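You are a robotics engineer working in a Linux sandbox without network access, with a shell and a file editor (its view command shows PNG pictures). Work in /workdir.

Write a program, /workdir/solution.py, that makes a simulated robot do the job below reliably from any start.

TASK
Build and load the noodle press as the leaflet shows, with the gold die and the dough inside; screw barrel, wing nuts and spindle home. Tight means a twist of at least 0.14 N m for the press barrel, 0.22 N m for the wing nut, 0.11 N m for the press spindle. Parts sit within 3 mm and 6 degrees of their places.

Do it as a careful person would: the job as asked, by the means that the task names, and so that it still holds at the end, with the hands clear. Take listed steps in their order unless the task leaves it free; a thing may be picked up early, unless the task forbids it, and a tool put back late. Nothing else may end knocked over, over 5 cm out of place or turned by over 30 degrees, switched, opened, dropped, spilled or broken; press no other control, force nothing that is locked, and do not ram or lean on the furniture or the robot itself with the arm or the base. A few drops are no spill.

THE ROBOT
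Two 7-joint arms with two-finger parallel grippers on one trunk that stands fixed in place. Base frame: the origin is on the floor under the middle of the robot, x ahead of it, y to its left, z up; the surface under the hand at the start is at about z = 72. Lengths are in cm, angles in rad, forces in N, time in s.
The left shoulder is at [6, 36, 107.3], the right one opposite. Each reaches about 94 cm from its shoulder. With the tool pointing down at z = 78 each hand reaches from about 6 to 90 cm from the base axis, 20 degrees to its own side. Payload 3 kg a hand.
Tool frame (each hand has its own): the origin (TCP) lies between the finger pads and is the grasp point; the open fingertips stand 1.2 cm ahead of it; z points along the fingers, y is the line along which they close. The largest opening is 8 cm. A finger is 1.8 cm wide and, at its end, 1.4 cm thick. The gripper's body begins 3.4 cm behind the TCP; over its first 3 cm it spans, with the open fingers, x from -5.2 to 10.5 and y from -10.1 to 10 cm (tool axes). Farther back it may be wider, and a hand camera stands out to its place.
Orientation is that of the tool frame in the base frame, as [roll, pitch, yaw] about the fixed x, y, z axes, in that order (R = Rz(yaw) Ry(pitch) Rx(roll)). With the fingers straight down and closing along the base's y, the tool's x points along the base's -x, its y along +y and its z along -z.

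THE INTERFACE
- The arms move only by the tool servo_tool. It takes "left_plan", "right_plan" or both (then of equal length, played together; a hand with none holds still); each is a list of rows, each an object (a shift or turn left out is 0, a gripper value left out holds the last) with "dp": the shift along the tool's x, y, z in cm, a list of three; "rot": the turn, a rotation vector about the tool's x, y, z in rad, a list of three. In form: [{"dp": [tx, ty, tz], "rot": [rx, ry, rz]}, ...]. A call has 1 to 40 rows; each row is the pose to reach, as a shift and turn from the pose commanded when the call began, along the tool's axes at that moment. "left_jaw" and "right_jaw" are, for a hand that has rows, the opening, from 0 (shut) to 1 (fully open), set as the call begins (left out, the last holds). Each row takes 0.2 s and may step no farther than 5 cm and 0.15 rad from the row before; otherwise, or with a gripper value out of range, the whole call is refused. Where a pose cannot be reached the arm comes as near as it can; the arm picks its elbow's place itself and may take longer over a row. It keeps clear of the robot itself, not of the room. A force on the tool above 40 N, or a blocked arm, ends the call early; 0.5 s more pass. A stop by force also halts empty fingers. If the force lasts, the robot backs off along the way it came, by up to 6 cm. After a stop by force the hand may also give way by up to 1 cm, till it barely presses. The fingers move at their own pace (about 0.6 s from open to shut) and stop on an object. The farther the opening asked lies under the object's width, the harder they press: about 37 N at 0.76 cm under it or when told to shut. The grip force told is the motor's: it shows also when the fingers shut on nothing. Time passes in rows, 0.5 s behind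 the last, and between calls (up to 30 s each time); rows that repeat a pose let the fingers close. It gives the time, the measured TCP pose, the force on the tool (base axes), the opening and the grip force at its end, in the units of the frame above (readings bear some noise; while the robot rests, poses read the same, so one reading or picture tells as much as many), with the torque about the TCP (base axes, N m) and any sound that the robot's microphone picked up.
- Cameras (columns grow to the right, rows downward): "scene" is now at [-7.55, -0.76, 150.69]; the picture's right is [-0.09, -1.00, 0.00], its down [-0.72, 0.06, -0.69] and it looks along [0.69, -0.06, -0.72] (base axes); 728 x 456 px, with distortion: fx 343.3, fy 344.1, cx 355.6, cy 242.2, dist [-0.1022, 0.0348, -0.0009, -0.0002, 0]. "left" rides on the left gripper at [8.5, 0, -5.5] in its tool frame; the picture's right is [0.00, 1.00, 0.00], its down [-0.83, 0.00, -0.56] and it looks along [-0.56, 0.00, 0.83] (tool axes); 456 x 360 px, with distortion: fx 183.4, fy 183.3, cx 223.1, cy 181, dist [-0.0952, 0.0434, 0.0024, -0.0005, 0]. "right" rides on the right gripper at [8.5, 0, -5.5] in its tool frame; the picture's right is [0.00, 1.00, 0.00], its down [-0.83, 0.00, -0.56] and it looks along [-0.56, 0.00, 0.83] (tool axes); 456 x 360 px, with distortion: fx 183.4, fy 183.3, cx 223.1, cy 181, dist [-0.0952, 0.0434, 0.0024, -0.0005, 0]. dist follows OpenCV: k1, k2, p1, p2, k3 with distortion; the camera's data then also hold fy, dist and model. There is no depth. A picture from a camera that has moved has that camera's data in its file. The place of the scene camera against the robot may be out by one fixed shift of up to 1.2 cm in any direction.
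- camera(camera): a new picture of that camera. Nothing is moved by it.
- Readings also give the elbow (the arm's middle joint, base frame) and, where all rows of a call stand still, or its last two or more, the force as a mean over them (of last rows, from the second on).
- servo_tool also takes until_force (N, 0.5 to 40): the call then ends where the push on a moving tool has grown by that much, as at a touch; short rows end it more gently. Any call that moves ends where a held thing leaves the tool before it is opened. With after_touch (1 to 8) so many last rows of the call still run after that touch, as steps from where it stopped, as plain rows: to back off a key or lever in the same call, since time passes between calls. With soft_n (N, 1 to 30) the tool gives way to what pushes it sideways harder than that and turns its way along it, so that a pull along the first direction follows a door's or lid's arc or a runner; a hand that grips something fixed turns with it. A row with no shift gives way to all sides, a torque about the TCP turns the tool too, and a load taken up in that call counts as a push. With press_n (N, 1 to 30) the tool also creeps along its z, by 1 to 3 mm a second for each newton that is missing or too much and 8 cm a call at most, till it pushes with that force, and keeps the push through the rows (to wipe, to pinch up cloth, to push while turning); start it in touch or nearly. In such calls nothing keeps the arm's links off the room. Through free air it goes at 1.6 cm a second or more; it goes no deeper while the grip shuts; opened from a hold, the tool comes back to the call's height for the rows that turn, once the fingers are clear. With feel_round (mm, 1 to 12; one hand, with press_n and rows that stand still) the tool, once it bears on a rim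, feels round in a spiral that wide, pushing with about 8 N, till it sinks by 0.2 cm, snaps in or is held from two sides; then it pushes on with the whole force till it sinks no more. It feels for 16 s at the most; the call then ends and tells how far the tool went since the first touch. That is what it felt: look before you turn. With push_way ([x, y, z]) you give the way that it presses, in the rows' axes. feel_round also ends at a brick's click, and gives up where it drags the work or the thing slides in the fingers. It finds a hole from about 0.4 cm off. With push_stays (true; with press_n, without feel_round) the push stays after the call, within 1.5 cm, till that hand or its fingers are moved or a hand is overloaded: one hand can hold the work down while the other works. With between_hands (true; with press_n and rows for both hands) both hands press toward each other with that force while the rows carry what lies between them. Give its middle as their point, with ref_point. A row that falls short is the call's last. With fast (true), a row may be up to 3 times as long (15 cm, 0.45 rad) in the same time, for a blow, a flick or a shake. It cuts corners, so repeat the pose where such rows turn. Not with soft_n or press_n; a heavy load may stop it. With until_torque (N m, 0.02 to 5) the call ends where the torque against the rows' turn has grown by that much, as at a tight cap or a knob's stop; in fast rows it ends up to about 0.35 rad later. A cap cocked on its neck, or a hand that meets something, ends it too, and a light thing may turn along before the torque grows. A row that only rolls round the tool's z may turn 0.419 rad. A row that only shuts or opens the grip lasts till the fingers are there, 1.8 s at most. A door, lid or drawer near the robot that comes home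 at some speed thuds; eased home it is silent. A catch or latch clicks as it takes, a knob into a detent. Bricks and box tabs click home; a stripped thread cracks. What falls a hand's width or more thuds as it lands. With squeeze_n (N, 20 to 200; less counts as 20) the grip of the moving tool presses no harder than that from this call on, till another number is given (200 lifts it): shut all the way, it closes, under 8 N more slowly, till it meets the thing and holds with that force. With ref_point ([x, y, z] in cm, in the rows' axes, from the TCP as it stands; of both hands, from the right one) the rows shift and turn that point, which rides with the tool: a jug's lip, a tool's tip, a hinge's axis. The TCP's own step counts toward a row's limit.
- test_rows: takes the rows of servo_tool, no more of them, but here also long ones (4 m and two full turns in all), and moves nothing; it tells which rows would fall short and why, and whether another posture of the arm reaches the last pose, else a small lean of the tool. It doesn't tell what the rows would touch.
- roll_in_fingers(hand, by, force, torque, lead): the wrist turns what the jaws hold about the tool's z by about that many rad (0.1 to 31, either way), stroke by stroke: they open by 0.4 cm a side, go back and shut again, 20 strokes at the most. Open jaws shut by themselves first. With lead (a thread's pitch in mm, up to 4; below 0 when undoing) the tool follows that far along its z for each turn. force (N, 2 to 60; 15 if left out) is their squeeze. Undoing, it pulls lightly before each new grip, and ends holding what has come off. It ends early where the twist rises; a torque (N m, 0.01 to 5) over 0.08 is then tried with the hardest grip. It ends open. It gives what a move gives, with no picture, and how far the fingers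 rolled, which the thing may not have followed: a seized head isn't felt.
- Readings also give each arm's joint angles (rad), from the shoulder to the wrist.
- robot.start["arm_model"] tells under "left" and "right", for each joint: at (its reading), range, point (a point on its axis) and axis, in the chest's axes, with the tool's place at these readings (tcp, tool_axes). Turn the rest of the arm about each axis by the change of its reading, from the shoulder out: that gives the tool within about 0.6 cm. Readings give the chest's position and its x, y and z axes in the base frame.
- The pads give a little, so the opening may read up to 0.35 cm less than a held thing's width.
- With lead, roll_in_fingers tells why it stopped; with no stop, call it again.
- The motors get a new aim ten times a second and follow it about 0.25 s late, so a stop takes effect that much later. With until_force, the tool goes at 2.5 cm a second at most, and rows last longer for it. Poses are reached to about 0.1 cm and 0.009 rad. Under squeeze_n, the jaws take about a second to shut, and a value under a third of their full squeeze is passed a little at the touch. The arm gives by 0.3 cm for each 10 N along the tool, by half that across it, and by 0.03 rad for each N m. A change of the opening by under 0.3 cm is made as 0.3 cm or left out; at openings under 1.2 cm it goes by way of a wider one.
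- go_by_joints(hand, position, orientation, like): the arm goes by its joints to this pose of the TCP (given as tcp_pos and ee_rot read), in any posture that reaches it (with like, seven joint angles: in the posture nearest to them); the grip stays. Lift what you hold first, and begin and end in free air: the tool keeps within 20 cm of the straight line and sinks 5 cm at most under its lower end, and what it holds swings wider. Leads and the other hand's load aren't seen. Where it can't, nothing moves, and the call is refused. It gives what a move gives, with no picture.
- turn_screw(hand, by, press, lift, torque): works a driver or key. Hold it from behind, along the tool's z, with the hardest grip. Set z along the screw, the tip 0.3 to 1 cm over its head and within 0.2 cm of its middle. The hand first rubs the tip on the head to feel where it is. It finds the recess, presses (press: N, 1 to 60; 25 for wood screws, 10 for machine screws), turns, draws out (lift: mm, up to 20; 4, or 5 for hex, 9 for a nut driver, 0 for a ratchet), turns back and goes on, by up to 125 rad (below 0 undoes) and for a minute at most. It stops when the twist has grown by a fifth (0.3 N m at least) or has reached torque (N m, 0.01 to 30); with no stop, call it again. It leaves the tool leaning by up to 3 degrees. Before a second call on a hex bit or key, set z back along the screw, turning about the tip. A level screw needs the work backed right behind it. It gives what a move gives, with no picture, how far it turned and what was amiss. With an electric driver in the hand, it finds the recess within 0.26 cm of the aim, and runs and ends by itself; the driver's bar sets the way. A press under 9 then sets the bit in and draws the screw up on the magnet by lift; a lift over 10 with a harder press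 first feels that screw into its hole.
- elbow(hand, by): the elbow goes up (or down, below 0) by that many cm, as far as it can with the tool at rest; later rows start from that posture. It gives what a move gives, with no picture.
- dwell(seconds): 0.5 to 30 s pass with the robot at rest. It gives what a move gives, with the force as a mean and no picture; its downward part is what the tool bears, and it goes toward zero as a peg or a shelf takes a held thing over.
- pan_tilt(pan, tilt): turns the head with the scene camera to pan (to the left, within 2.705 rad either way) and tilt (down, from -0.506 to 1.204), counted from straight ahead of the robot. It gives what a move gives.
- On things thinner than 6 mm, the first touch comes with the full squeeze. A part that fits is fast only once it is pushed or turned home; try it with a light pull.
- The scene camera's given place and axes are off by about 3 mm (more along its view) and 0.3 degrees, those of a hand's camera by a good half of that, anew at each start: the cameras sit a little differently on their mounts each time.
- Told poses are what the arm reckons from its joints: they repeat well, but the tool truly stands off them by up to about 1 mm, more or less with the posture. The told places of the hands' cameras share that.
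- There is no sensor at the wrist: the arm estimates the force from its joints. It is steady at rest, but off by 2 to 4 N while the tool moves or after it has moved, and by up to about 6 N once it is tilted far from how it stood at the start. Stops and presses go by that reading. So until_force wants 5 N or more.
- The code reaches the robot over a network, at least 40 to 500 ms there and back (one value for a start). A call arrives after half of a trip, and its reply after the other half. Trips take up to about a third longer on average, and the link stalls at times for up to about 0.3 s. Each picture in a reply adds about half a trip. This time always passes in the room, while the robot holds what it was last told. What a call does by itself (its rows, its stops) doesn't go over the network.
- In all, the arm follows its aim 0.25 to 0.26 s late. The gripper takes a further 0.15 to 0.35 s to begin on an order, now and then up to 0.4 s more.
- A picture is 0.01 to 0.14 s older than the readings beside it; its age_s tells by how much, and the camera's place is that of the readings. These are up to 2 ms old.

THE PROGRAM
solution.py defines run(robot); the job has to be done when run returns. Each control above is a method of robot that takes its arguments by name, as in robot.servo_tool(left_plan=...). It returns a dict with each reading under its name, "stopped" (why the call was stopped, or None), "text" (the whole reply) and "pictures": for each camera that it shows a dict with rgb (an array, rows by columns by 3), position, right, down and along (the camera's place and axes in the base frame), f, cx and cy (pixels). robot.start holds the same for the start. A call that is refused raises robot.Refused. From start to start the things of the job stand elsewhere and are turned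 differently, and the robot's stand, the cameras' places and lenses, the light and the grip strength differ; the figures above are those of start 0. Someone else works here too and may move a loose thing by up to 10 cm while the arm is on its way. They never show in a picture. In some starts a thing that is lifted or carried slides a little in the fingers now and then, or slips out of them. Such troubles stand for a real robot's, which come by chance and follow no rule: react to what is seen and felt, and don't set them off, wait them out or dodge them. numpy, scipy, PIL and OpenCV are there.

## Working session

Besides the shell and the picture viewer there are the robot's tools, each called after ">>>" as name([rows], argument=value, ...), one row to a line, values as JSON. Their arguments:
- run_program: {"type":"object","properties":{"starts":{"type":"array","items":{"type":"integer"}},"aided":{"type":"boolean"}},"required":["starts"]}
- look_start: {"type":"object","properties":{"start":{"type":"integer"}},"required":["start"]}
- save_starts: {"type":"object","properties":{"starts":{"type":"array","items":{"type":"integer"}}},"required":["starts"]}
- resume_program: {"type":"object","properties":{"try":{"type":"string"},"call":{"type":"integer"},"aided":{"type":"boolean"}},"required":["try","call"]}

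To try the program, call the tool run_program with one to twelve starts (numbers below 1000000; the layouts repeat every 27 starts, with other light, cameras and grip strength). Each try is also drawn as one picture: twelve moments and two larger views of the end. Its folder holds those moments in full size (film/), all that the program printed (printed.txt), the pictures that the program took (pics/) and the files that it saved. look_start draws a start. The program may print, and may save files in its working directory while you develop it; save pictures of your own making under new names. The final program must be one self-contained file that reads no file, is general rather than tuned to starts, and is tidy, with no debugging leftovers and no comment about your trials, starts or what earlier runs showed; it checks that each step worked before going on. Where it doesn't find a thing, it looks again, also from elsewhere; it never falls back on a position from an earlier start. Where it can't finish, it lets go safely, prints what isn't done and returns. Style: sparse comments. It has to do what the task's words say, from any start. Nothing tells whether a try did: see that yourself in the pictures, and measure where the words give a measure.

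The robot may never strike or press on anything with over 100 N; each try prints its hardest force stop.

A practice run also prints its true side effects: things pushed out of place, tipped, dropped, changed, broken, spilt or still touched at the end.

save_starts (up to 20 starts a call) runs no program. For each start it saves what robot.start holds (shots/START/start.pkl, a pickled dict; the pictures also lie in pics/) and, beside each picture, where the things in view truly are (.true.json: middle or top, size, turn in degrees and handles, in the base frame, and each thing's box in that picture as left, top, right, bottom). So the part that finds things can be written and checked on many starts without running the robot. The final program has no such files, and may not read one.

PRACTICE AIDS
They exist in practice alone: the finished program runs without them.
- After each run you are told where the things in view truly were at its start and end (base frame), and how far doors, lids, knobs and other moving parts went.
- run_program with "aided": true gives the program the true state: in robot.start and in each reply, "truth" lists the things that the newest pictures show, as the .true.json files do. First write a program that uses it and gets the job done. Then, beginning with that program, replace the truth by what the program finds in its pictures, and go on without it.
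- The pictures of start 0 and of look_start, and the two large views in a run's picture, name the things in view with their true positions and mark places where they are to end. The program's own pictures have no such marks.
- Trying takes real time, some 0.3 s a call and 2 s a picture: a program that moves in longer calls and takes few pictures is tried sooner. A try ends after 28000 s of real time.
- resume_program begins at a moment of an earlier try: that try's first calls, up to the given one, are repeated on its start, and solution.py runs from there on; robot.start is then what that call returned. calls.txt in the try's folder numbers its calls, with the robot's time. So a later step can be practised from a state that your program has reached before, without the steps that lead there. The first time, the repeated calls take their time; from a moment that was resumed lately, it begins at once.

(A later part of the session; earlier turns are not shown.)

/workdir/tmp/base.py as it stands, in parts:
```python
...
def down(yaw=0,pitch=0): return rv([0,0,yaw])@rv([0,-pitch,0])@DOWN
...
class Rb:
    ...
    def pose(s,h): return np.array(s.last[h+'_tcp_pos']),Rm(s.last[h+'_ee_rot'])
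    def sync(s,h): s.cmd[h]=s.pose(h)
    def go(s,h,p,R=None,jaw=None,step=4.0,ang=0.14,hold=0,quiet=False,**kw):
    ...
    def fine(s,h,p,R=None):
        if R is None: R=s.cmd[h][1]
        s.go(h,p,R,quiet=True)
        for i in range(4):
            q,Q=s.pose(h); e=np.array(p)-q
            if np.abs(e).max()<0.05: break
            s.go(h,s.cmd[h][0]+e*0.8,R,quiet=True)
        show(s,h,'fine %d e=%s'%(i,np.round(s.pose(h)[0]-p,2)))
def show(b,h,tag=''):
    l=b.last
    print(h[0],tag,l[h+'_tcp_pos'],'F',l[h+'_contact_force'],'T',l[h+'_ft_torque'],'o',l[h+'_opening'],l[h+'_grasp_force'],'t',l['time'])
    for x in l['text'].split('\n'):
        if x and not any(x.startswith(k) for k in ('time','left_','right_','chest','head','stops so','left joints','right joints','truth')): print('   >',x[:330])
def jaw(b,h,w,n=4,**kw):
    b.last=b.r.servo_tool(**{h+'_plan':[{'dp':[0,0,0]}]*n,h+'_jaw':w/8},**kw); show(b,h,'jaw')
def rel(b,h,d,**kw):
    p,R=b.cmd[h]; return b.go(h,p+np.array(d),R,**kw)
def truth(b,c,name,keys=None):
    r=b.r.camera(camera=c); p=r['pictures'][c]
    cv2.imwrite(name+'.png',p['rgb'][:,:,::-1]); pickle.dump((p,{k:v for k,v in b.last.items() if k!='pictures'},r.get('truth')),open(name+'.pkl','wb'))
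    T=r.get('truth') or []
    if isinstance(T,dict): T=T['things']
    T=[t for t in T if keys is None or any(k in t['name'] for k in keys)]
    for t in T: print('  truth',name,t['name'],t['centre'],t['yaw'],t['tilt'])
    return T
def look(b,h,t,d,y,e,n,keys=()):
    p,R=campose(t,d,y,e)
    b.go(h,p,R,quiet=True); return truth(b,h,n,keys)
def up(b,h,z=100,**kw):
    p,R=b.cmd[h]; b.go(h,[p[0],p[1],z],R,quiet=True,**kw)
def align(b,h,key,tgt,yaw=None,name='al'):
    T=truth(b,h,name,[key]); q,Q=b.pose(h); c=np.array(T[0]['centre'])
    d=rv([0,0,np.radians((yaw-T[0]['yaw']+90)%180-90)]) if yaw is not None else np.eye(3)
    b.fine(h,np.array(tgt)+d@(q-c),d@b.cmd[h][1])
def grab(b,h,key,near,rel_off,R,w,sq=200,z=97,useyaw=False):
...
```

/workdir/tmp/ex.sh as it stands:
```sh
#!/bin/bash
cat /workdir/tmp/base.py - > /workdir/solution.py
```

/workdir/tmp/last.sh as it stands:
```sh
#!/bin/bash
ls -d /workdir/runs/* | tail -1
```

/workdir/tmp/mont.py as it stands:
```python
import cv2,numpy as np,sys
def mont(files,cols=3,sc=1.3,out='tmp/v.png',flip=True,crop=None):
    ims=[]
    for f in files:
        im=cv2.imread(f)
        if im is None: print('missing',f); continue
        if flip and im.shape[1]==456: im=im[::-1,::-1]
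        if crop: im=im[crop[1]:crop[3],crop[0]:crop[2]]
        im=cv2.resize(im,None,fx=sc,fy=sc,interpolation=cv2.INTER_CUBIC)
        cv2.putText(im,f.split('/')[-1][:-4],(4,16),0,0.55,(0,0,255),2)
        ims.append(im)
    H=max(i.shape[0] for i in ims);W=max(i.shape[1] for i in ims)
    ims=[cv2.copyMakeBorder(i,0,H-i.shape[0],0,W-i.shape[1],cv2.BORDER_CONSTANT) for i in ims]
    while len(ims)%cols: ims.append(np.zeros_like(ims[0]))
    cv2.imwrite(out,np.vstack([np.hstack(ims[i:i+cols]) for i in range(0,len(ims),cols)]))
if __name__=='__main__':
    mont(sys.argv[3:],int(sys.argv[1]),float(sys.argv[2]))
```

```bash
cd /workdir; d=$(tmp/last.sh); head -38 $d/printed.txt | tail -28 | cut -c1-170; tail -1 $d/calls.txt
```

```text
  truth al noodle cup [77.6, -8.0, 77.8] -3.0 1
r fine 3 e=[0.   0.   0.02] [77.4, -8.02, 77.43] F [0.3, -0.2, -1.0] T [0.06, -0.1, -0.06] o 5.66 18.3 t 21.0
r go e=[0.04 0.01 0.47] [ 0.001 -0.    -0.   ] [77.43, -8.04, 76.68] F [-0.6, -1.5, -0.3] T [0.11, 0.06, -0.15] o 5.66 18.0 t 24.3
   > stopped in row 13 (right hand): the force on the tool changed by as much as was asked; the commanded pose now lies on the row's line, as far along as the tool got
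r jaw [77.43, -8.04, 76.68] F [-0.6, -1.3, -0.7] T [0.11, 0.07, -0.15] o 7.46 0.1 t 26.1
  truth g press bridge [82.0, 13.5, 74.6] -90.0 0
l fine 1 e=[ 0.02 -0.01  0.04] [82.02, 13.49, 76.94] F [-1.9, 1.7, -0.7] T [-0.15, -0.29, 0.01] o 8.0 0.1 t 38.3
l jaw [82.02, 13.48, 74.47] F [-1.2, 0.7, -0.3] T [0.06, -0.09, 0.09] o 5.78 25.0 t 42.5
l go e=[-0.03 -0.01  1.04] [ 0.002 -0.    -0.004] [61.97, -5.01, 73.84] F [0.0, 0.7, -2.4] T [0.02, 0.0, 0.06] o 5.78 25.1 t 51.0
   > stopped in row 8 (left hand): the force on the tool changed by as much as was asked; the commanded pose now lies on the row's line, as far along as the tool got
l jaw [61.96, -5.01, 73.83] F [-0.1, 0.4, -0.6] T [0.06, 0.0, 0.04] o 7.98 0.1 t 52.8
  truth g press bridge [61.9, -5.0, 73.4] -90.0 0
r fine 3 e=[0.03 0.01 0.08] [59.93, -4.99, 76.58] F [-0.6, -1.3, -1.2] T [0.23, -0.06, -0.1] o 2.92 0.0 t 65.6
r go e=[ 0.02 -0.08  0.78] [-0.004  0.002 -0.003] [59.92, -5.08, 74.78] F [-0.4, -2.2, 0.1] T [0.23, 0.09, -0.17] o 2.92 0.1 t 67.8
   > stopped in row 8 (right hand): the force on the tool changed by as much as was asked; the commanded pose now lies on the row's line, as far along as the tool got
r jaw [59.91, -5.07, 74.81] F [-0.6, -0.5, -0.9] T [-0.09, 0.22, -0.13] o 0.44 25.4 t 69.6
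  truth al press bridge [61.8, -5.2, 94.6] -93.0 1
r fine 0 e=[-0.02  0.02  0.02] [75.53, -8.01, 95.45] F [-0.7, 0.3, -2.2] T [-0.08, -0.14, -0.24] o 0.42 25.7 t 74.0
  truth al press bridge [77.5, -8.0, 94.0] -90.0 0
r fine 3 e=[-0.05  0.01 -0.04] [75.48, -8.0, 93.61] F [-0.7, -2.1, -4.3] T [0.16, 0.08, -0.13] o 0.42 24.6 t 77.4
  truth brover press bridge [77.4, -8.0, 92.2] -90.0 1
r go e=[-0.06 -0.01  0.01] [-0.001 -0.     0.002] [75.5, -8.04, 88.67] F [-0.3, 0.4, -3.2] T [0.06, -0.11, -0.15] o 0.42 25.3 t 83.2
  truth br2 press bridge [77.5, -8.0, 87.3] -90.0 1
r go e=[-0.03  0.05  0.02] [-0.001 -0.     0.002] [75.53, -7.98, 82.18] F [0.2, -1.5, -3.3] T [-0.14, 0.15, -0.22] o 0.42 25.0 t 88.4
r go e=[-0.04 -0.03  1.52] [-0.001 -0.003 -0.   ] [75.52, -8.06, 81.68] F [-1.4, 0.2, -3.1] T [-0.07, 0.01, -0.3] o 0.42 24.7 t 90.8
   > stopped in row 9 (right hand): the force on the tool changed by as much as was asked; the commanded pose now lies on the row's line, as far along as the tool got
  truth br3 press bridge [77.5, -8.0, 80.3] -90.0 1
  truth br3 press stand [77.5, -8.0, 81.7] -90.0 0
56 91.0 s camera
```

```bash
cd /workdir; cat > tmp/ex_head.txt <<'E'
E
tmp/ex.sh <<'E'
def run(robot):
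    b=Rb(robot); h='right'; L='left'
    look(b,L,[77.5,-4,80],20,-0.5,1.2,'side',['bridge'])
    jaw(b,h,1.2);truth(b,L,'side2',['bridge'])
    up(b,h,99,step=2); truth(b,h,'br4',['bridge','stand'])
    b.go(L,[50,30,106],down(),quiet=True)
    b.go(h,[64,9,99],down(0.8),quiet=True)
    grab(b,h,'round',[64,9,73.1],[0,0,1.1],down(0.8),5.5)
    b.go(h,[77.5,-8,96],quiet=True)
    align(b,h,'round',[77.5,-8,82.2]); truth(b,h,'dieover',['round'])
    rel(b,h,[0,0,-2],step=0.1,until_force=7); truth(b,h,'die2',['round'])
    jaw(b,h,5); up(b,h,99,step=2); truth(b,h,'die3',['round'])
    b.go(h,[75,-35,99],quiet=True)
    grab(b,h,'barrel',[80.1,-39.4,75.5],[0,0,2.5],down(0.8),7,200,99)
    b.go(h,[77.5,-8,99],quiet=True)
    align(b,h,'barrel',[77.5,-8,85.0]); truth(b,h,'barover',['barrel'])
    rel(b,h,[0,0,-2],step=0.1,until_force=7); truth(b,h,'bar2',['barrel'])
E
```

```text
(no output)
```

>>> resume_program(try="013_start43", call=56, aided=true)

```text
start 43: the program ran to its end; ended at 152 s after 43 calls; force stops 0; side effects: noodle barrel is still touched; picture: runs/014_start43/film.png
truly, at the start (base frame, cm): press bridge middle [82.0, 13.5, 74.6], turned -90.0 degrees; round-hole die middle [64.0, 9.0, 73.1], turned -90.0 degrees; noodle cup middle [64.8, -37.9, 74.4], turned -3.0 degrees; noodle dough roll middle [67.9, -16.2, 74.2], turned 104.0 degrees; piston middle [74.8, -32.7, 74.1], turned -163.0 degrees; press yoke middle [73.0, 13.5, 74.4], turned -90.0 degrees; press barrel middle [80.1, -39.4, 75.5], turned -177.0 degrees; wing nut middle [69.3, 7.1, 73.4], turned -88.0 degrees; wing nut middle [69.3, -23.4, 73.4], turned 53.0 degrees; press spindle middle [88.8, -43.4, 73.9], turned 33.0 degrees; ribbon die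 middle [64.0, 17.0, 73.1], turned -90.0 degrees; noodle press kit board middle [73.0, -8.0, 73.7], turned -90.0 degrees; press stand middle [77.5, -8.0, 81.7], turned -90.0 degrees
truly, at the end (base frame, cm): press bridge middle [77.5, -8.0, 80.0], turned -90.0 degrees; round-hole die middle [77.5, -8.0, 80.7], turned -90.0 degrees; noodle cup middle [77.6, -8.1, 75.4], turned -3.0 degrees; noodle dough roll middle [67.9, -16.2, 74.2], turned 104.0 degrees; piston middle [74.8, -32.7, 74.1], turned -163.0 degrees; press yoke middle [73.0, 13.5, 74.4], turned -90.0 degrees; press barrel middle [77.5, -8.0, 83.6], turned -177.0 degrees; wing nut middle [69.3, 7.4, 73.4], turned -88.0 degrees; wing nut middle [69.5, -23.1, 73.4], turned 53.0 degrees; press stand middle [77.5, -8.0, 81.7], turned -90.0 degrees; noodle press kit board middle [73.0, -8.0, 73.7], turned -90.0 degrees; noodle press leaflet middle [105.9, -5.2, 85.3], turned -82.0 degrees; ribbon die middle [64.0, 17.0, 73.1], turned -90.0 degrees
  truth side press bridge [77.5, -8.0, 80.3] -90.0 1
r jaw [75.52, -8.03, 81.75] F [-1.6, -1.3, -0.6] T [-0.06, -0.13, -0.14] o 1.24 0.0 t 95.4
  truth side2 press bridge [77.5, -8.0, 80.0] -90.0 0
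  truth br4 press bridge [77.5, -8.0, 80.0] -90.0 0
  truth br4 press stand [77.5, -8.0, 81.7] -90.0 0
  truth g round-hole die [64.0, 9.0, 73.1] -90.0 0
r fine 1 e=[ 0.05  0.02 -0.04] [64.05, 9.02, 76.66] F [0.4, 0.9, -1.4] T [-0.04, 0.14, -0.12] o 5.56 0.1 t 106.4
r jaw [63.99, 9.03, 74.29] F [-0.5, 0.6, -2.1] T [-0.15, 0.04, -0.08] o 3.48 25.0 t 110.7
  truth al round-hole die [77.5, -8.1, 94.8] -90.0 0
r fine 2 e=[ 0.01 -0.02  0.01] [77.52, -7.89, 83.43] F [-0.3, -0.8, -1.7] T [0.08, 0.0, -0.35] o 3.48 25.0 t 118.7
  truth dieover round-hole die [77.5, -8.0, 82.3] -90.0 0
r go e=[0.01 0.05 0.51] [-0.     0.003 -0.   ] [77.52, -7.87, 81.97] F [-1.0, -1.2, -0.8] T [0.05, -0.07, -0.12] o 3.48 25.2 t 123.4
   > stopped in row 20 (right hand): the force on the tool changed by as much as was asked; the commanded pose now lies on the row's line, as far along as the tool got
  truth die2 round-hole die [77.5, -8.0, 80.8] -90.0 0
r jaw [77.52, -7.87, 81.96] F [-0.6, -0.9, -0.8] T [0.04, -0.04, -0.11] o 4.96 0.1 t 125.2
  truth die3 round-hole die [77.5, -8.0, 80.7] -90.0 0
  truth g press barrel [80.1, -39.4, 75.5] -177.0 0
r fine 3 e=[-0.06  0.06 -0.02] [80.04, -39.34, 80.48] F [-0.9, -1.6, -0.4] T [0.2, -0.1, -0.17] o 6.96 0.1 t 135.9
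r jaw [80.18, -39.37, 77.91] F [0.8, -0.9, -1.6] T [-0.11, 0.09, -0.18] o 3.96 25.1 t 140.3
  truth al press barrel [77.5, -8.1, 96.6] -177.0 1
r fine 0 e=[ 0.02 -0.04 -0.01] [77.51, -8.01, 87.38] F [0.5, -1.4, -3.0] T [0.12, 0.12, -0.17] o 3.96 25.1 t 147.0
  truth barover press barrel [77.5, -8.1, 85.0] -177.0 1
r go e=[0.04 0.06 0.63] [ 0.003 -0.     0.007] [77.53, -7.91, 86.02] F [0.4, -0.2, -0.3] T [-0.11, -0.02, -0.03] o 3.96 24.9 t 151.6
   > stopped in row 19 (right hand): the force on the tool changed by as much as was asked; the commanded pose now lies on the row's line, as far along as the tool got
  truth bar2 press barrel [77.5, -8.0, 83.6] -177.0 1
```

```bash
cd /workdir; d=$(tmp/last.sh); head -5 $d/printed.txt | cut -c1-170; tail -1 $d/calls.txt;  python3 tmp/mont.py 3 1.1 runs/013_start43/{brover,br3}.png $d/{side,dieover,die2,bar2}.png
```

```text
  truth side press bridge [77.5, -8.0, 80.3] -90.0 1
r jaw [75.52, -8.03, 81.75] F [-1.6, -1.3, -0.6] T [-0.06, -0.13, -0.14] o 1.24 0.0 t 95.4
  truth side2 press bridge [77.5, -8.0, 80.0] -90.0 0
  truth br4 press bridge [77.5, -8.0, 80.0] -90.0 0
  truth br4 press stand [77.5, -8.0, 81.7] -90.0 0
99 151.7 s camera
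```

View /workdir/tmp/v.png

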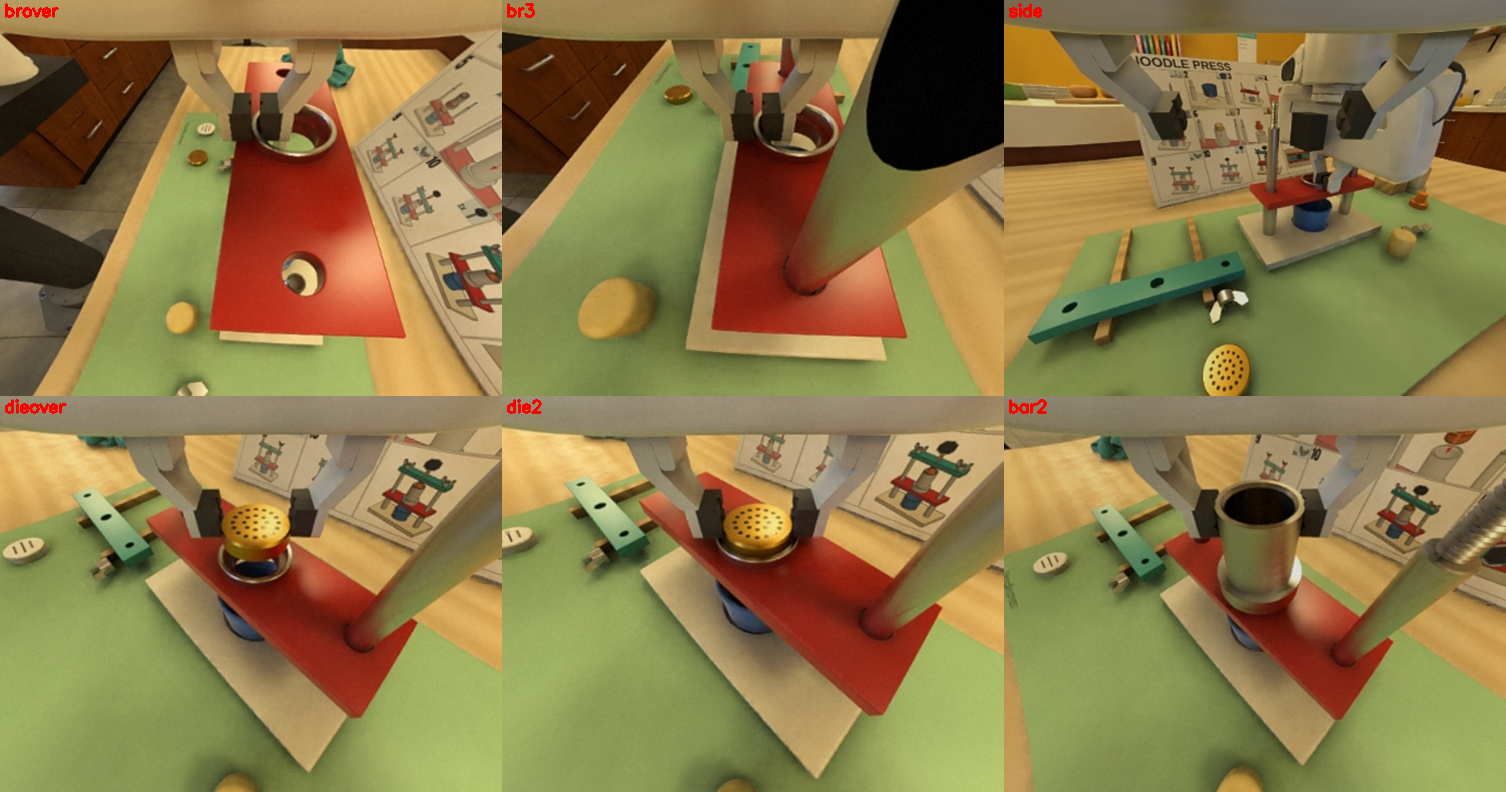

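```bash
cd /workdir; tmp/ex.sh <<'E'
def turn(b,h,a,step=0.1,dz=0,**kw):
    n=int(np.ceil(abs(a)/step))
    rows=[{'rot':[0,0,a*k/n],'dp':[0,0,dz*k/n]} for k in range(1,n+1)]
    b.last=b.r.servo_tool(**{h+'_plan':rows},**kw); b.sync(h)
    show(b,h,'turn yaw %.3f'%((b.last[h+'_ee_rot'][2]+2*np.pi)%(2*np.pi)-np.pi))
def run(robot):
    b=Rb(robot); h='right'; L='left'
    for k in range(4):
        jaw(b,h,5.0); z=b.pose(h)[0][2]
        b.go(h,[77.5,-8,z],down(2.5),quiet=True); b.fine(h,[77.5,-8,z]); jaw(b,h,0)
        for j in range(3):
            turn(b,h,0.62,press_n=5,until_torque=0.4)
            if b.last['stopped']: break
        truth(b,h,'s%d'%k,['barrel','bridge'])
        if b.last['stopped']: break
    for j in range(6):
        turn(b,h,0.02)
    truth(b,h,'s9',['barrel','bridge'])
E
```

```text
(no output)
```

>>> resume_program(try="014_start43", call=99, aided=true)

```text
start 43: the program ran to its end; ended at 222 s after 46 calls; force stops 0; side effects: noodle barrel is still touched; picture: runs/015_start43/film.png
truly, at the start (base frame, cm): press bridge middle [82.0, 13.5, 74.6], turned -90.0 degrees; round-hole die middle [64.0, 9.0, 73.1], turned -90.0 degrees; noodle cup middle [64.8, -37.9, 74.4], turned -3.0 degrees; noodle dough roll middle [67.9, -16.2, 74.2], turned 104.0 degrees; piston middle [74.8, -32.7, 74.1], turned -163.0 degrees; press yoke middle [73.0, 13.5, 74.4], turned -90.0 degrees; press barrel middle [80.1, -39.4, 75.5], turned -177.0 degrees; wing nut middle [69.3, 7.1, 73.4], turned -88.0 degrees; wing nut middle [69.3, -23.4, 73.4], turned 53.0 degrees; press spindle middle [88.8, -43.4, 73.9], turned 33.0 degrees; ribbon die middle [64.0, 17.0, 73.1], turned -90.0 degrees; noodle press kit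 board middle [73.0, -8.0, 73.7], turned -90.0 degrees; press stand middle [77.5, -8.0, 81.7], turned -90.0 degrees
truly, at the end (base frame, cm): press bridge middle [77.6, -8.0, 80.0], turned -90.0 degrees; round-hole die middle [77.6, -8.0, 80.7], turned -90.0 degrees; noodle cup middle [77.7, -8.0, 75.4], turned -3.0 degrees; noodle dough roll middle [67.9, -16.2, 74.2], turned 104.0 degrees; piston middle [74.8, -32.7, 74.1], turned -163.0 degrees; press yoke middle [73.0, 13.5, 74.4], turned -90.0 degrees; press barrel middle [77.6, -8.0, 83.4], turned 107.0 degrees; wing nut middle [69.3, 7.4, 73.4], turned -88.0 degrees; wing nut middle [69.5, -23.1, 73.4], turned 53.0 degrees; press stand middle [77.6, -8.0, 81.7], turned -90.0 degrees; noodle press kit board middle [73.0, -8.0, 73.7], turned -90.0 degrees; noodle press leaflet middle [105.9, -5.2, 85.3], turned -82.0 degrees; ribbon die middle [64.0, 17.0, 73.1], turned -90.0 degrees
3
r turn yaw 1.877 [77.48, -8.02, 85.89] F [-2.2, -1.8, 3.9] T [0.27, 0.11, -0.12] o 4.04 24.8 t 179.4
r turn yaw 1.259 [77.47, -8.03, 85.87] F [-4.2, -3.2, 3.4] T [0.32, 0.15, -0.05] o 4.04 25.0 t 181.4
r turn yaw 0.641 [77.52, -8.0, 85.85] F [-6.0, -0.5, 6.9] T [0.06, -0.04, -0.17] o 4.04 25.6 t 183.6
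  truth s1 press bridge [77.6, -8.0, 80.0] -90.0 1
  truth s1 press barrel [77.6, -8.0, 83.5] -30.0 1
r jaw [77.5, -8.01, 85.85] F [-0.5, 1.8, 0.0] T [-0.13, -0.2, -0.16] o 5.04 0.0 t 186.0
r fine 2 e=[0.03 0.01 0.01] [77.53, -7.99, 85.86] F [-1.3, -1.3, -0.5] T [-0.01, -0.2, -0.05] o 5.04 0.0 t 191.8
r jaw [77.54, -7.93, 85.84] F [0.2, -0.9, -1.0] T [0.03, 0.08, -0.22] o 4.04 24.7 t 193.4
r turn yaw 1.877 [77.53, -7.96, 85.81] F [-1.3, -1.3, 5.0] T [-0.04, 0.03, -0.11] o 4.04 25.1 t 195.8
r turn yaw 1.261 [77.49, -7.96, 85.79] F [-2.6, -3.5, 5.5] T [0.14, 0.49, -0.2] o 4.04 24.5 t 197.8
r turn yaw 0.639 [77.49, -7.94, 85.77] F [-5.8, -3.0, 4.3] T [0.31, 0.14, -0.21] o 4.04 24.6 t 200.6
  truth s2 press bridge [77.6, -8.0, 80.0] -90.0 0
  truth s2 press barrel [77.6, -8.0, 83.5] -137.0 0
r jaw [77.49, -7.94, 85.78] F [-0.7, -0.5, -1.4] T [0.04, -0.06, -0.2] o 5.04 0.0 t 203.0
r fine 1 e=[ 0.01 -0.04 -0.03] [77.51, -8.04, 85.75] F [-0.9, -1.7, -1.2] T [0.34, -0.14, -0.23] o 5.04 0.1 t 208.1
r jaw [77.5, -8.03, 85.77] F [0.0, -0.3, -1.4] T [0.11, -0.04, -0.16] o 3.98 25.2 t 209.9
r turn yaw 1.880 [77.47, -8.08, 85.75] F [-4.3, -3.4, 5.5] T [0.05, 0.48, -0.1] o 3.98 25.5 t 211.9
r turn yaw 1.260 [77.42, -8.09, 85.73] F [-6.2, -4.4, 6.3] T [0.1, 0.34, -0.19] o 3.98 24.9 t 213.9
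r turn yaw 0.641 [77.4, -8.01, 85.73] F [-4.5, -2.3, 4.7] T [0.23, 0.34, -0.22] o 3.98 24.6 t 216.3
  truth s3 press bridge [77.6, -8.0, 80.0] -90.0 0
  truth s3 press barrel [77.6, -8.0, 83.4] 114.0 0
r turn yaw 0.622 [77.4, -8.01, 85.73] F [-5.0, -1.9, 4.9] T [0.21, 0.35, -0.14] o 3.98 25.1 t 217.3
r turn yaw 0.604 [77.4, -8.0, 85.73] F [-5.5, -4.1, 4.5] T [0.33, 0.15, -0.18] o 3.98 24.5 t 218.1
r turn yaw 0.580 [77.4, -8.0, 85.73] F [-4.8, -3.4, 4.1] T [0.41, 0.31, -0.06] o 3.98 24.6 t 218.9
r turn yaw 0.562 [77.4, -8.0, 85.73] F [-5.2, -3.1, 4.7] T [0.53, 0.31, 0.04] o 3.98 24.7 t 219.7
r turn yaw 0.539 [77.4, -7.99, 85.72] F [-4.4, -2.8, 2.2] T [0.57, 0.44, -0.01] o 3.98 25.3 t 220.5
r turn yaw 0.523 [77.41, -7.99, 85.72] F [-5.7, -2.0, 4.1] T [0.49, 0.16, 0.01] o 3.98 24.7 t 221.3
  truth s9 press bridge [77.6, -8.0, 80.0] -90.0 0
  truth s9 press barrel [77.6, -8.0, 83.4] 107.0 0
```

```bash
cd /workdir; d=$(tmp/last.sh); head -22 $d/printed.txt | cut -c1-200; tail -1 $d/calls.txt
```

```text
r jaw [77.51, -7.98, 86.01] F [-0.3, -1.3, -0.7] T [0.06, 0.13, -0.02] o 4.96 0.1 t 153.6
r fine 2 e=[ 0.    0.05 -0.01] [77.5, -7.95, 86.0] F [-0.6, -0.8, -2.0] T [0.18, -0.11, 0.0] o 4.96 0.0 t 159.3
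r jaw [77.5, -7.97, 86.0] F [-0.7, -0.2, -0.8] T [0.1, -0.04, -0.16] o 4.02 25.0 t 161.2
r turn yaw 1.877 [77.49, -8.0, 85.97] F [-3.5, -1.2, 5.1] T [0.05, 0.13, -0.24] o 4.02 25.2 t 163.2
r turn yaw 1.257 [77.41, -8.0, 85.97] F [-3.1, -1.9, 4.9] T [0.03, 0.34, -0.13] o 4.02 25.4 t 165.2
r turn yaw 0.639 [77.43, -7.98, 85.95] F [-2.1, -2.1, 2.6] T [0.23, 0.2, -0.06] o 4.02 24.8 t 167.2
  truth s0 press bridge [77.5, -8.0, 80.0] -90.0 0
  truth s0 press barrel [77.5, -8.0, 83.6] 77.0 0
r jaw [77.42, -7.98, 85.95] F [0.1, -1.3, -1.2] T [0.13, 0.08, -0.07] o 5.0 0.0 t 169.6
r fine 2 e=[ 0.02  0.02 -0.04] [77.52, -7.98, 85.91] F [-0.1, -1.1, -0.8] T [0.15, 0.04, -0.15] o 5.0 0.1 t 175.5
r jaw [77.52, -7.97, 85.91] F [0.0, -1.0, -0.8] T [0.15, 0.06, -0.18] o 4.04 24.7 t 177.3
r turn yaw 1.877 [77.48, -8.02, 85.89] F [-2.2, -1.8, 3.9] T [0.27, 0.11, -0.12] o 4.04 24.8 t 179.4
r turn yaw 1.259 [77.47, -8.03, 85.87] F [-4.2, -3.2, 3.4] T [0.32, 0.15, -0.05] o 4.04 25.0 t 181.4
r turn yaw 0.641 [77.52, -8.0, 85.85] F [-6.0, -0.5, 6.9] T [0.06, -0.04, -0.17] o 4.04 25.6 t 183.6
  truth s1 press bridge [77.6, -8.0, 80.0] -90.0 1
  truth s1 press barrel [77.6, -8.0, 83.5] -30.0 1
r jaw [77.5, -8.01, 85.85] F [-0.5, 1.8, 0.0] T [-0.13, -0.2, -0.16] o 5.04 0.0 t 186.0
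r fine 2 e=[0.03 0.01 0.01] [77.53, -7.99, 85.86] F [-1.3, -1.3, -0.5] T [-0.01, -0.2, -0.05] o 5.04 0.0 t 191.8
r jaw [77.54, -7.93, 85.84] F [0.2, -0.9, -1.0] T [0.03, 0.08, -0.22] o 4.04 24.7 t 193.4
r turn yaw 1.877 [77.53, -7.96, 85.81] F [-1.3, -1.3, 5.0] T [-0.04, 0.03, -0.11] o 4.04 25.1 t 195.8
r turn yaw 1.261 [77.49, -7.96, 85.79] F [-2.6, -3.5, 5.5] T [0.14, 0.49, -0.2] o 4.04 24.5 t 197.8
r turn yaw 0.639 [77.49, -7.94, 85.77] F [-5.8, -3.0, 4.3] T [0.31, 0.14, -0.21] o 4.04 24.6 t 200.6
145 221.4 s camera
```

```bash
cd /workdir; ls; ls runs; cat tmp/base.py; cat tmp/ex.sh tmp/last.sh tmp/mont.py tmp/geo.py; tail -40 solution.py
```

```text
pics
runs
shots
solution.py
start0
tmp
003_start0
004_start0
005_start0
006_start16
007_start16
008_start16
009_start16
010_start16
011_start16
012_start16
013_start43
014_start43
015_start43
import numpy as np, cv2, json, pickle
from scipy.spatial.transform import Rotation as Rot
def Rm(rpy): return Rot.from_euler('xyz',rpy).as_matrix()
def rv(v): return Rot.from_rotvec(v).as_matrix()
DOWN=np.diag([-1.,1,-1])
def down(yaw=0,pitch=0): return rv([0,0,yaw])@rv([0,-pitch,0])@DOWN
def tilt(az,t,yaw): return rv(np.array([np.sin(az),-np.cos(az),0])*t)@down(yaw)
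CAMP=np.array([8.5,0,-5.5]); CAMA=np.arctan2(0.56,0.83)
def campose(target,dist,yaw,elev):
    R=down(yaw,elev-CAMA)
    al=R@np.array([-np.sin(CAMA),0,np.cos(CAMA)])
    return np.array(target)-al*dist-R@CAMP,R
class Rb:
    def __init__(s,robot):
        s.r=robot; s.last=robot.start; s.cmd={}
        for h in ('left','right'): s.cmd[h]=s.pose(h)
    def pose(s,h): return np.array(s.last[h+'_tcp_pos']),Rm(s.last[h+'_ee_rot'])
    def sync(s,h): s.cmd[h]=s.pose(h)
    def go(s,h,p,R=None,jaw=None,step=4.0,ang=0.14,hold=0,quiet=False,**kw):
        p0,R0=s.cmd[h]; p=np.array(p,float)
        if R is None: R=R0
        d=R0.T@(p-p0); w=Rot.from_matrix(R0.T@R).as_rotvec()
        n=int(max(1,np.ceil(np.linalg.norm(d)/step),np.ceil(np.linalg.norm(w)/ang))); n=min(n,40-hold)
        rows=[{'dp':(d*k/n).tolist(),'rot':(w*k/n).tolist()} for k in list(range(1,n+1))+[n]*hold]
        a={h+'_plan':rows}
        if jaw is not None: a[h+'_jaw']=jaw/8
        s.last=s.r.servo_tool(**a,**kw)
        q,Q=s.pose(h)
        s.cmd[h]=(p,R)
        if s.last['stopped'] or 'out of reach' in s.last['text'] or 'press_n' in kw or 'soft_n' in kw: s.sync(h)
        if not quiet or s.last['stopped']: show(s,h,'go e=%s %s'%(np.round(q-p,2),np.round(Rot.from_matrix(Q@R.T).as_rotvec(),3)))
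        return s.last
    def fine(s,h,p,R=None):
        if R is None: R=s.cmd[h][1]
        s.go(h,p,R,quiet=True)
        for i in range(4):
            q,Q=s.pose(h); e=np.array(p)-q
            if np.abs(e).max()<0.05: break
            s.go(h,s.cmd[h][0]+e*0.8,R,quiet=True)
        show(s,h,'fine %d e=%s'%(i,np.round(s.pose(h)[0]-p,2)))
def show(b,h,tag=''):
    l=b.last
    print(h[0],tag,l[h+'_tcp_pos'],'F',l[h+'_contact_force'],'T',l[h+'_ft_torque'],'o',l[h+'_opening'],l[h+'_grasp_force'],'t',l['time'])
    for x in l['text'].split('\n'):
        if x and not any(x.startswith(k) for k in ('time','left_','right_','chest','head','stops so','left joints','right joints','truth')): print('   >',x[:330])
def jaw(b,h,w,n=4,**kw):
    b.last=b.r.servo_tool(**{h+'_plan':[{'dp':[0,0,0]}]*n,h+'_jaw':w/8},**kw); show(b,h,'jaw')
def rel(b,h,d,**kw):
    p,R=b.cmd[h]; return b.go(h,p+np.array(d),R,**kw)
def truth(b,c,name,keys=None):
    r=b.r.camera(camera=c); p=r['pictures'][c]
    cv2.imwrite(name+'.png',p['rgb'][:,:,::-1]); pickle.dump((p,{k:v for k,v in b.last.items() if k!='pictures'},r.get('truth')),open(name+'.pkl','wb'))
    T=r.get('truth') or []
    if isinstance(T,dict): T=T['things']
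    T=[t for t in T if keys is None or any(k in t['name'] for k in keys)]
    for t in T: print('  truth',name,t['name'],t['centre'],t['yaw'],t['tilt'])
    return T
def look(b,h,t,d,y,e,n,keys=()):
    p,R=campose(t,d,y,e)
    b.go(h,p,R,quiet=True); return truth(b,h,n,keys)
def up(b,h,z=100,**kw):
    p,R=b.cmd[h]; b.go(h,[p[0],p[1],z],R,quiet=True,**kw)
def align(b,h,key,tgt,yaw=None,name='al'):
    T=truth(b,h,name,[key]); q,Q=b.pose(h); c=np.array(T[0]['centre'])
    d=rv([0,0,np.radians((yaw-T[0]['yaw']+90)%180-90)]) if yaw is not None else np.eye(3)
    b.fine(h,np.array(tgt)+d@(q-c),d@b.cmd[h][1])
def grab(b,h,key,near,rel_off,R,w,sq=200,z=97,useyaw=False):
    for k in range(3):
        b.go(h,np.array(near)+[-1,0,12],R,jaw=w,quiet=True)
        T=truth(b,h,'g',[key]); T.sort(key=lambda t:np.linalg.norm(np.array(t['centre'])-near))
        c=np.array(T[0]['centre']); y=np.radians((T[0]['yaw']+180)%180-90) if useyaw else 0
        Q=rv([0,0,y]); o=Q@np.array(rel_off,float)
        b.fine(h,c+o+[0,0,2.5],Q@R)
        b.go(h,c+o,step=0.3,until_force=8,quiet=True)
        jaw(b,h,0,squeeze_n=sq)
        up(b,h,z,step=2)
        if b.last[h+'_opening']>0.3: return
    raise Exception('no grab')
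#!/bin/bash
cat /workdir/tmp/base.py - > /workdir/solution.py
#!/bin/bash
ls -d /workdir/runs/* | tail -1
import cv2,numpy as np,sys
def mont(files,cols=3,sc=1.3,out='tmp/v.png',flip=True,crop=None):
    ims=[]
    for f in files:
        im=cv2.imread(f)
        if im is None: print('missing',f); continue
        if flip and im.shape[1]==456: im=im[::-1,::-1]
        if crop: im=im[crop[1]:crop[3],crop[0]:crop[2]]
        im=cv2.resize(im,None,fx=sc,fy=sc,interpolation=cv2.INTER_CUBIC)
        cv2.putText(im,f.split('/')[-1][:-4],(4,16),0,0.55,(0,0,255),2)
        ims.append(im)
    H=max(i.shape[0] for i in ims);W=max(i.shape[1] for i in ims)
    ims=[cv2.copyMakeBorder(i,0,H-i.shape[0],0,W-i.shape[1],cv2.BORDER_CONSTANT) for i in ims]
    while len(ims)%cols: ims.append(np.zeros_like(ims[0]))
    cv2.imwrite(out,np.vstack([np.hstack(ims[i:i+cols]) for i in range(0,len(ims),cols)]))
if __name__=='__main__':
    mont(sys.argv[3:],int(sys.argv[1]),float(sys.argv[2]))
import numpy as np,cv2,pickle,sys
sys.path.insert(0,'/workdir/tmp')
from base import *
def proj(p,X):
    X=np.asarray(X,float)-p['position']
    x=X@p['right'];y=X@p['down'];z=X@p['along']
    z=np.where(z>1e-3,z,1e-3)
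    x=x/z;y=y/z
    k1,k2,p1,p2,k3=p['dist']; r=np.minimum(x*x+y*y,4.0)
    s=1+r*(k1+r*(k2+r*k3))
    return np.stack([p['f']*(x*s+2*p1*x*y+p2*(r+2*x*x))+p['cx'],p['fy']*(y*s+p1*(r+2*y*y)+2*p2*x*y)+p['cy']],-1)
def load(f):
    p,st,tr=pickle.load(open(f+'.pkl','rb')); return p,st,tr
def ortho(p,o,u,v,ur,vr,res=25,tick=1):
    o,u,v=[np.array(a,float) for a in (o,u,v)]
    U=np.arange(ur[0],ur[1],np.sign(ur[1]-ur[0])/res);V=np.arange(vr[0],vr[1],np.sign(vr[1]-vr[0])/res)
    X=o+U[None,:,None]*u+V[:,None,None]*v
    m=proj(p,X).astype(np.float32)
    im=cv2.remap(np.ascontiguousarray(p['rgb'][:,:,::-1]),m[...,0],m[...,1],cv2.INTER_CUBIC)
    g=im.copy()
    for a in np.arange(np.ceil(min(ur)/tick)*tick,max(ur),tick):
        c=int(round(abs(a-ur[0])*res)); cv2.line(g,(c,0),(c,len(V)),(255,0,255) if a==0 else (255,255,0),1); cv2.putText(im,'%g'%a,(c+1,10),0,0.35,(0,0,255),1);cv2.putText(g,'%g'%a,(c+1,10),0,0.35,(0,0,255),1)
    for a in np.arange(np.ceil(min(vr)/tick)*tick,max(vr),tick):
        c=int(round(abs(a-vr[0])*res)); cv2.line(g,(0,c),(len(U),c),(255,0,255) if a==0 else (255,255,0),1); cv2.putText(im,'%g'%a,(1,c-1),0,0.35,(0,0,255),1);cv2.putText(g,'%g'%a,(1,c-1),0,0.35,(0,0,255),1)
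    return cv2.addWeighted(im,0.65,g,0.35,0)
def hcat(ims):
    H=max(i.shape[0] for i in ims)
    return np.hstack([cv2.copyMakeBorder(i,0,H-i.shape[0],0,4,cv2.BORDER_CONSTANT) for i in ims])
def vcat(ims):
    W=max(i.shape[1] for i in ims)
    return np.vstack([cv2.copyMakeBorder(i,0,4,0,W-i.shape[1],cv2.BORDER_CONSTANT) for i in ims])
    return T
def look(b,h,t,d,y,e,n,keys=()):
    p,R=campose(t,d,y,e)
    b.go(h,p,R,quiet=True); return truth(b,h,n,keys)
def up(b,h,z=100,**kw):
    p,R=b.cmd[h]; b.go(h,[p[0],p[1],z],R,quiet=True,**kw)
def align(b,h,key,tgt,yaw=None,name='al'):
    T=truth(b,h,name,[key]); q,Q=b.pose(h); c=np.array(T[0]['centre'])
    d=rv([0,0,np.radians((yaw-T[0]['yaw']+90)%180-90)]) if yaw is not None else np.eye(3)
    b.fine(h,np.array(tgt)+d@(q-c),d@b.cmd[h][1])
def grab(b,h,key,near,rel_off,R,w,sq=200,z=97,useyaw=False):
    for k in range(3):
        b.go(h,np.array(near)+[-1,0,12],R,jaw=w,quiet=True)
        T=truth(b,h,'g',[key]); T.sort(key=lambda t:np.linalg.norm(np.array(t['centre'])-near))
        c=np.array(T[0]['centre']); y=np.radians((T[0]['yaw']+180)%180-90) if useyaw else 0
        Q=rv([0,0,y]); o=Q@np.array(rel_off,float)
        b.fine(h,c+o+[0,0,2.5],Q@R)
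        b.go(h,c+o,step=0.3,until_force=8,quiet=True)
        jaw(b,h,0,squeeze_n=sq)
        up(b,h,z,step=2)
        if b.last[h+'_opening']>0.3: return
    raise Exception('no grab')
def turn(b,h,a,step=0.1,dz=0,**kw):
    n=int(np.ceil(abs(a)/step))
    rows=[{'rot':[0,0,a*k/n],'dp':[0,0,dz*k/n]} for k in range(1,n+1)]
    b.last=b.r.servo_tool(**{h+'_plan':rows},**kw); b.sync(h)
    show(b,h,'turn yaw %.3f'%((b.last[h+'_ee_rot'][2]+2*np.pi)%(2*np.pi)-np.pi))
def run(robot):
    b=Rb(robot); h='right'; L='left'
    for k in range(4):
        jaw(b,h,5.0); z=b.pose(h)[0][2]
        b.go(h,[77.5,-8,z],down(2.5),quiet=True); b.fine(h,[77.5,-8,z]); jaw(b,h,0)
        for j in range(3):
            turn(b,h,0.62,press_n=5,until_torque=0.4)
            if b.last['stopped']: break
        truth(b,h,'s%d'%k,['barrel','bridge'])
        if b.last['stopped']: break
    for j in range(6):
        turn(b,h,0.02)
    truth(b,h,'s9',['barrel','bridge'])
```

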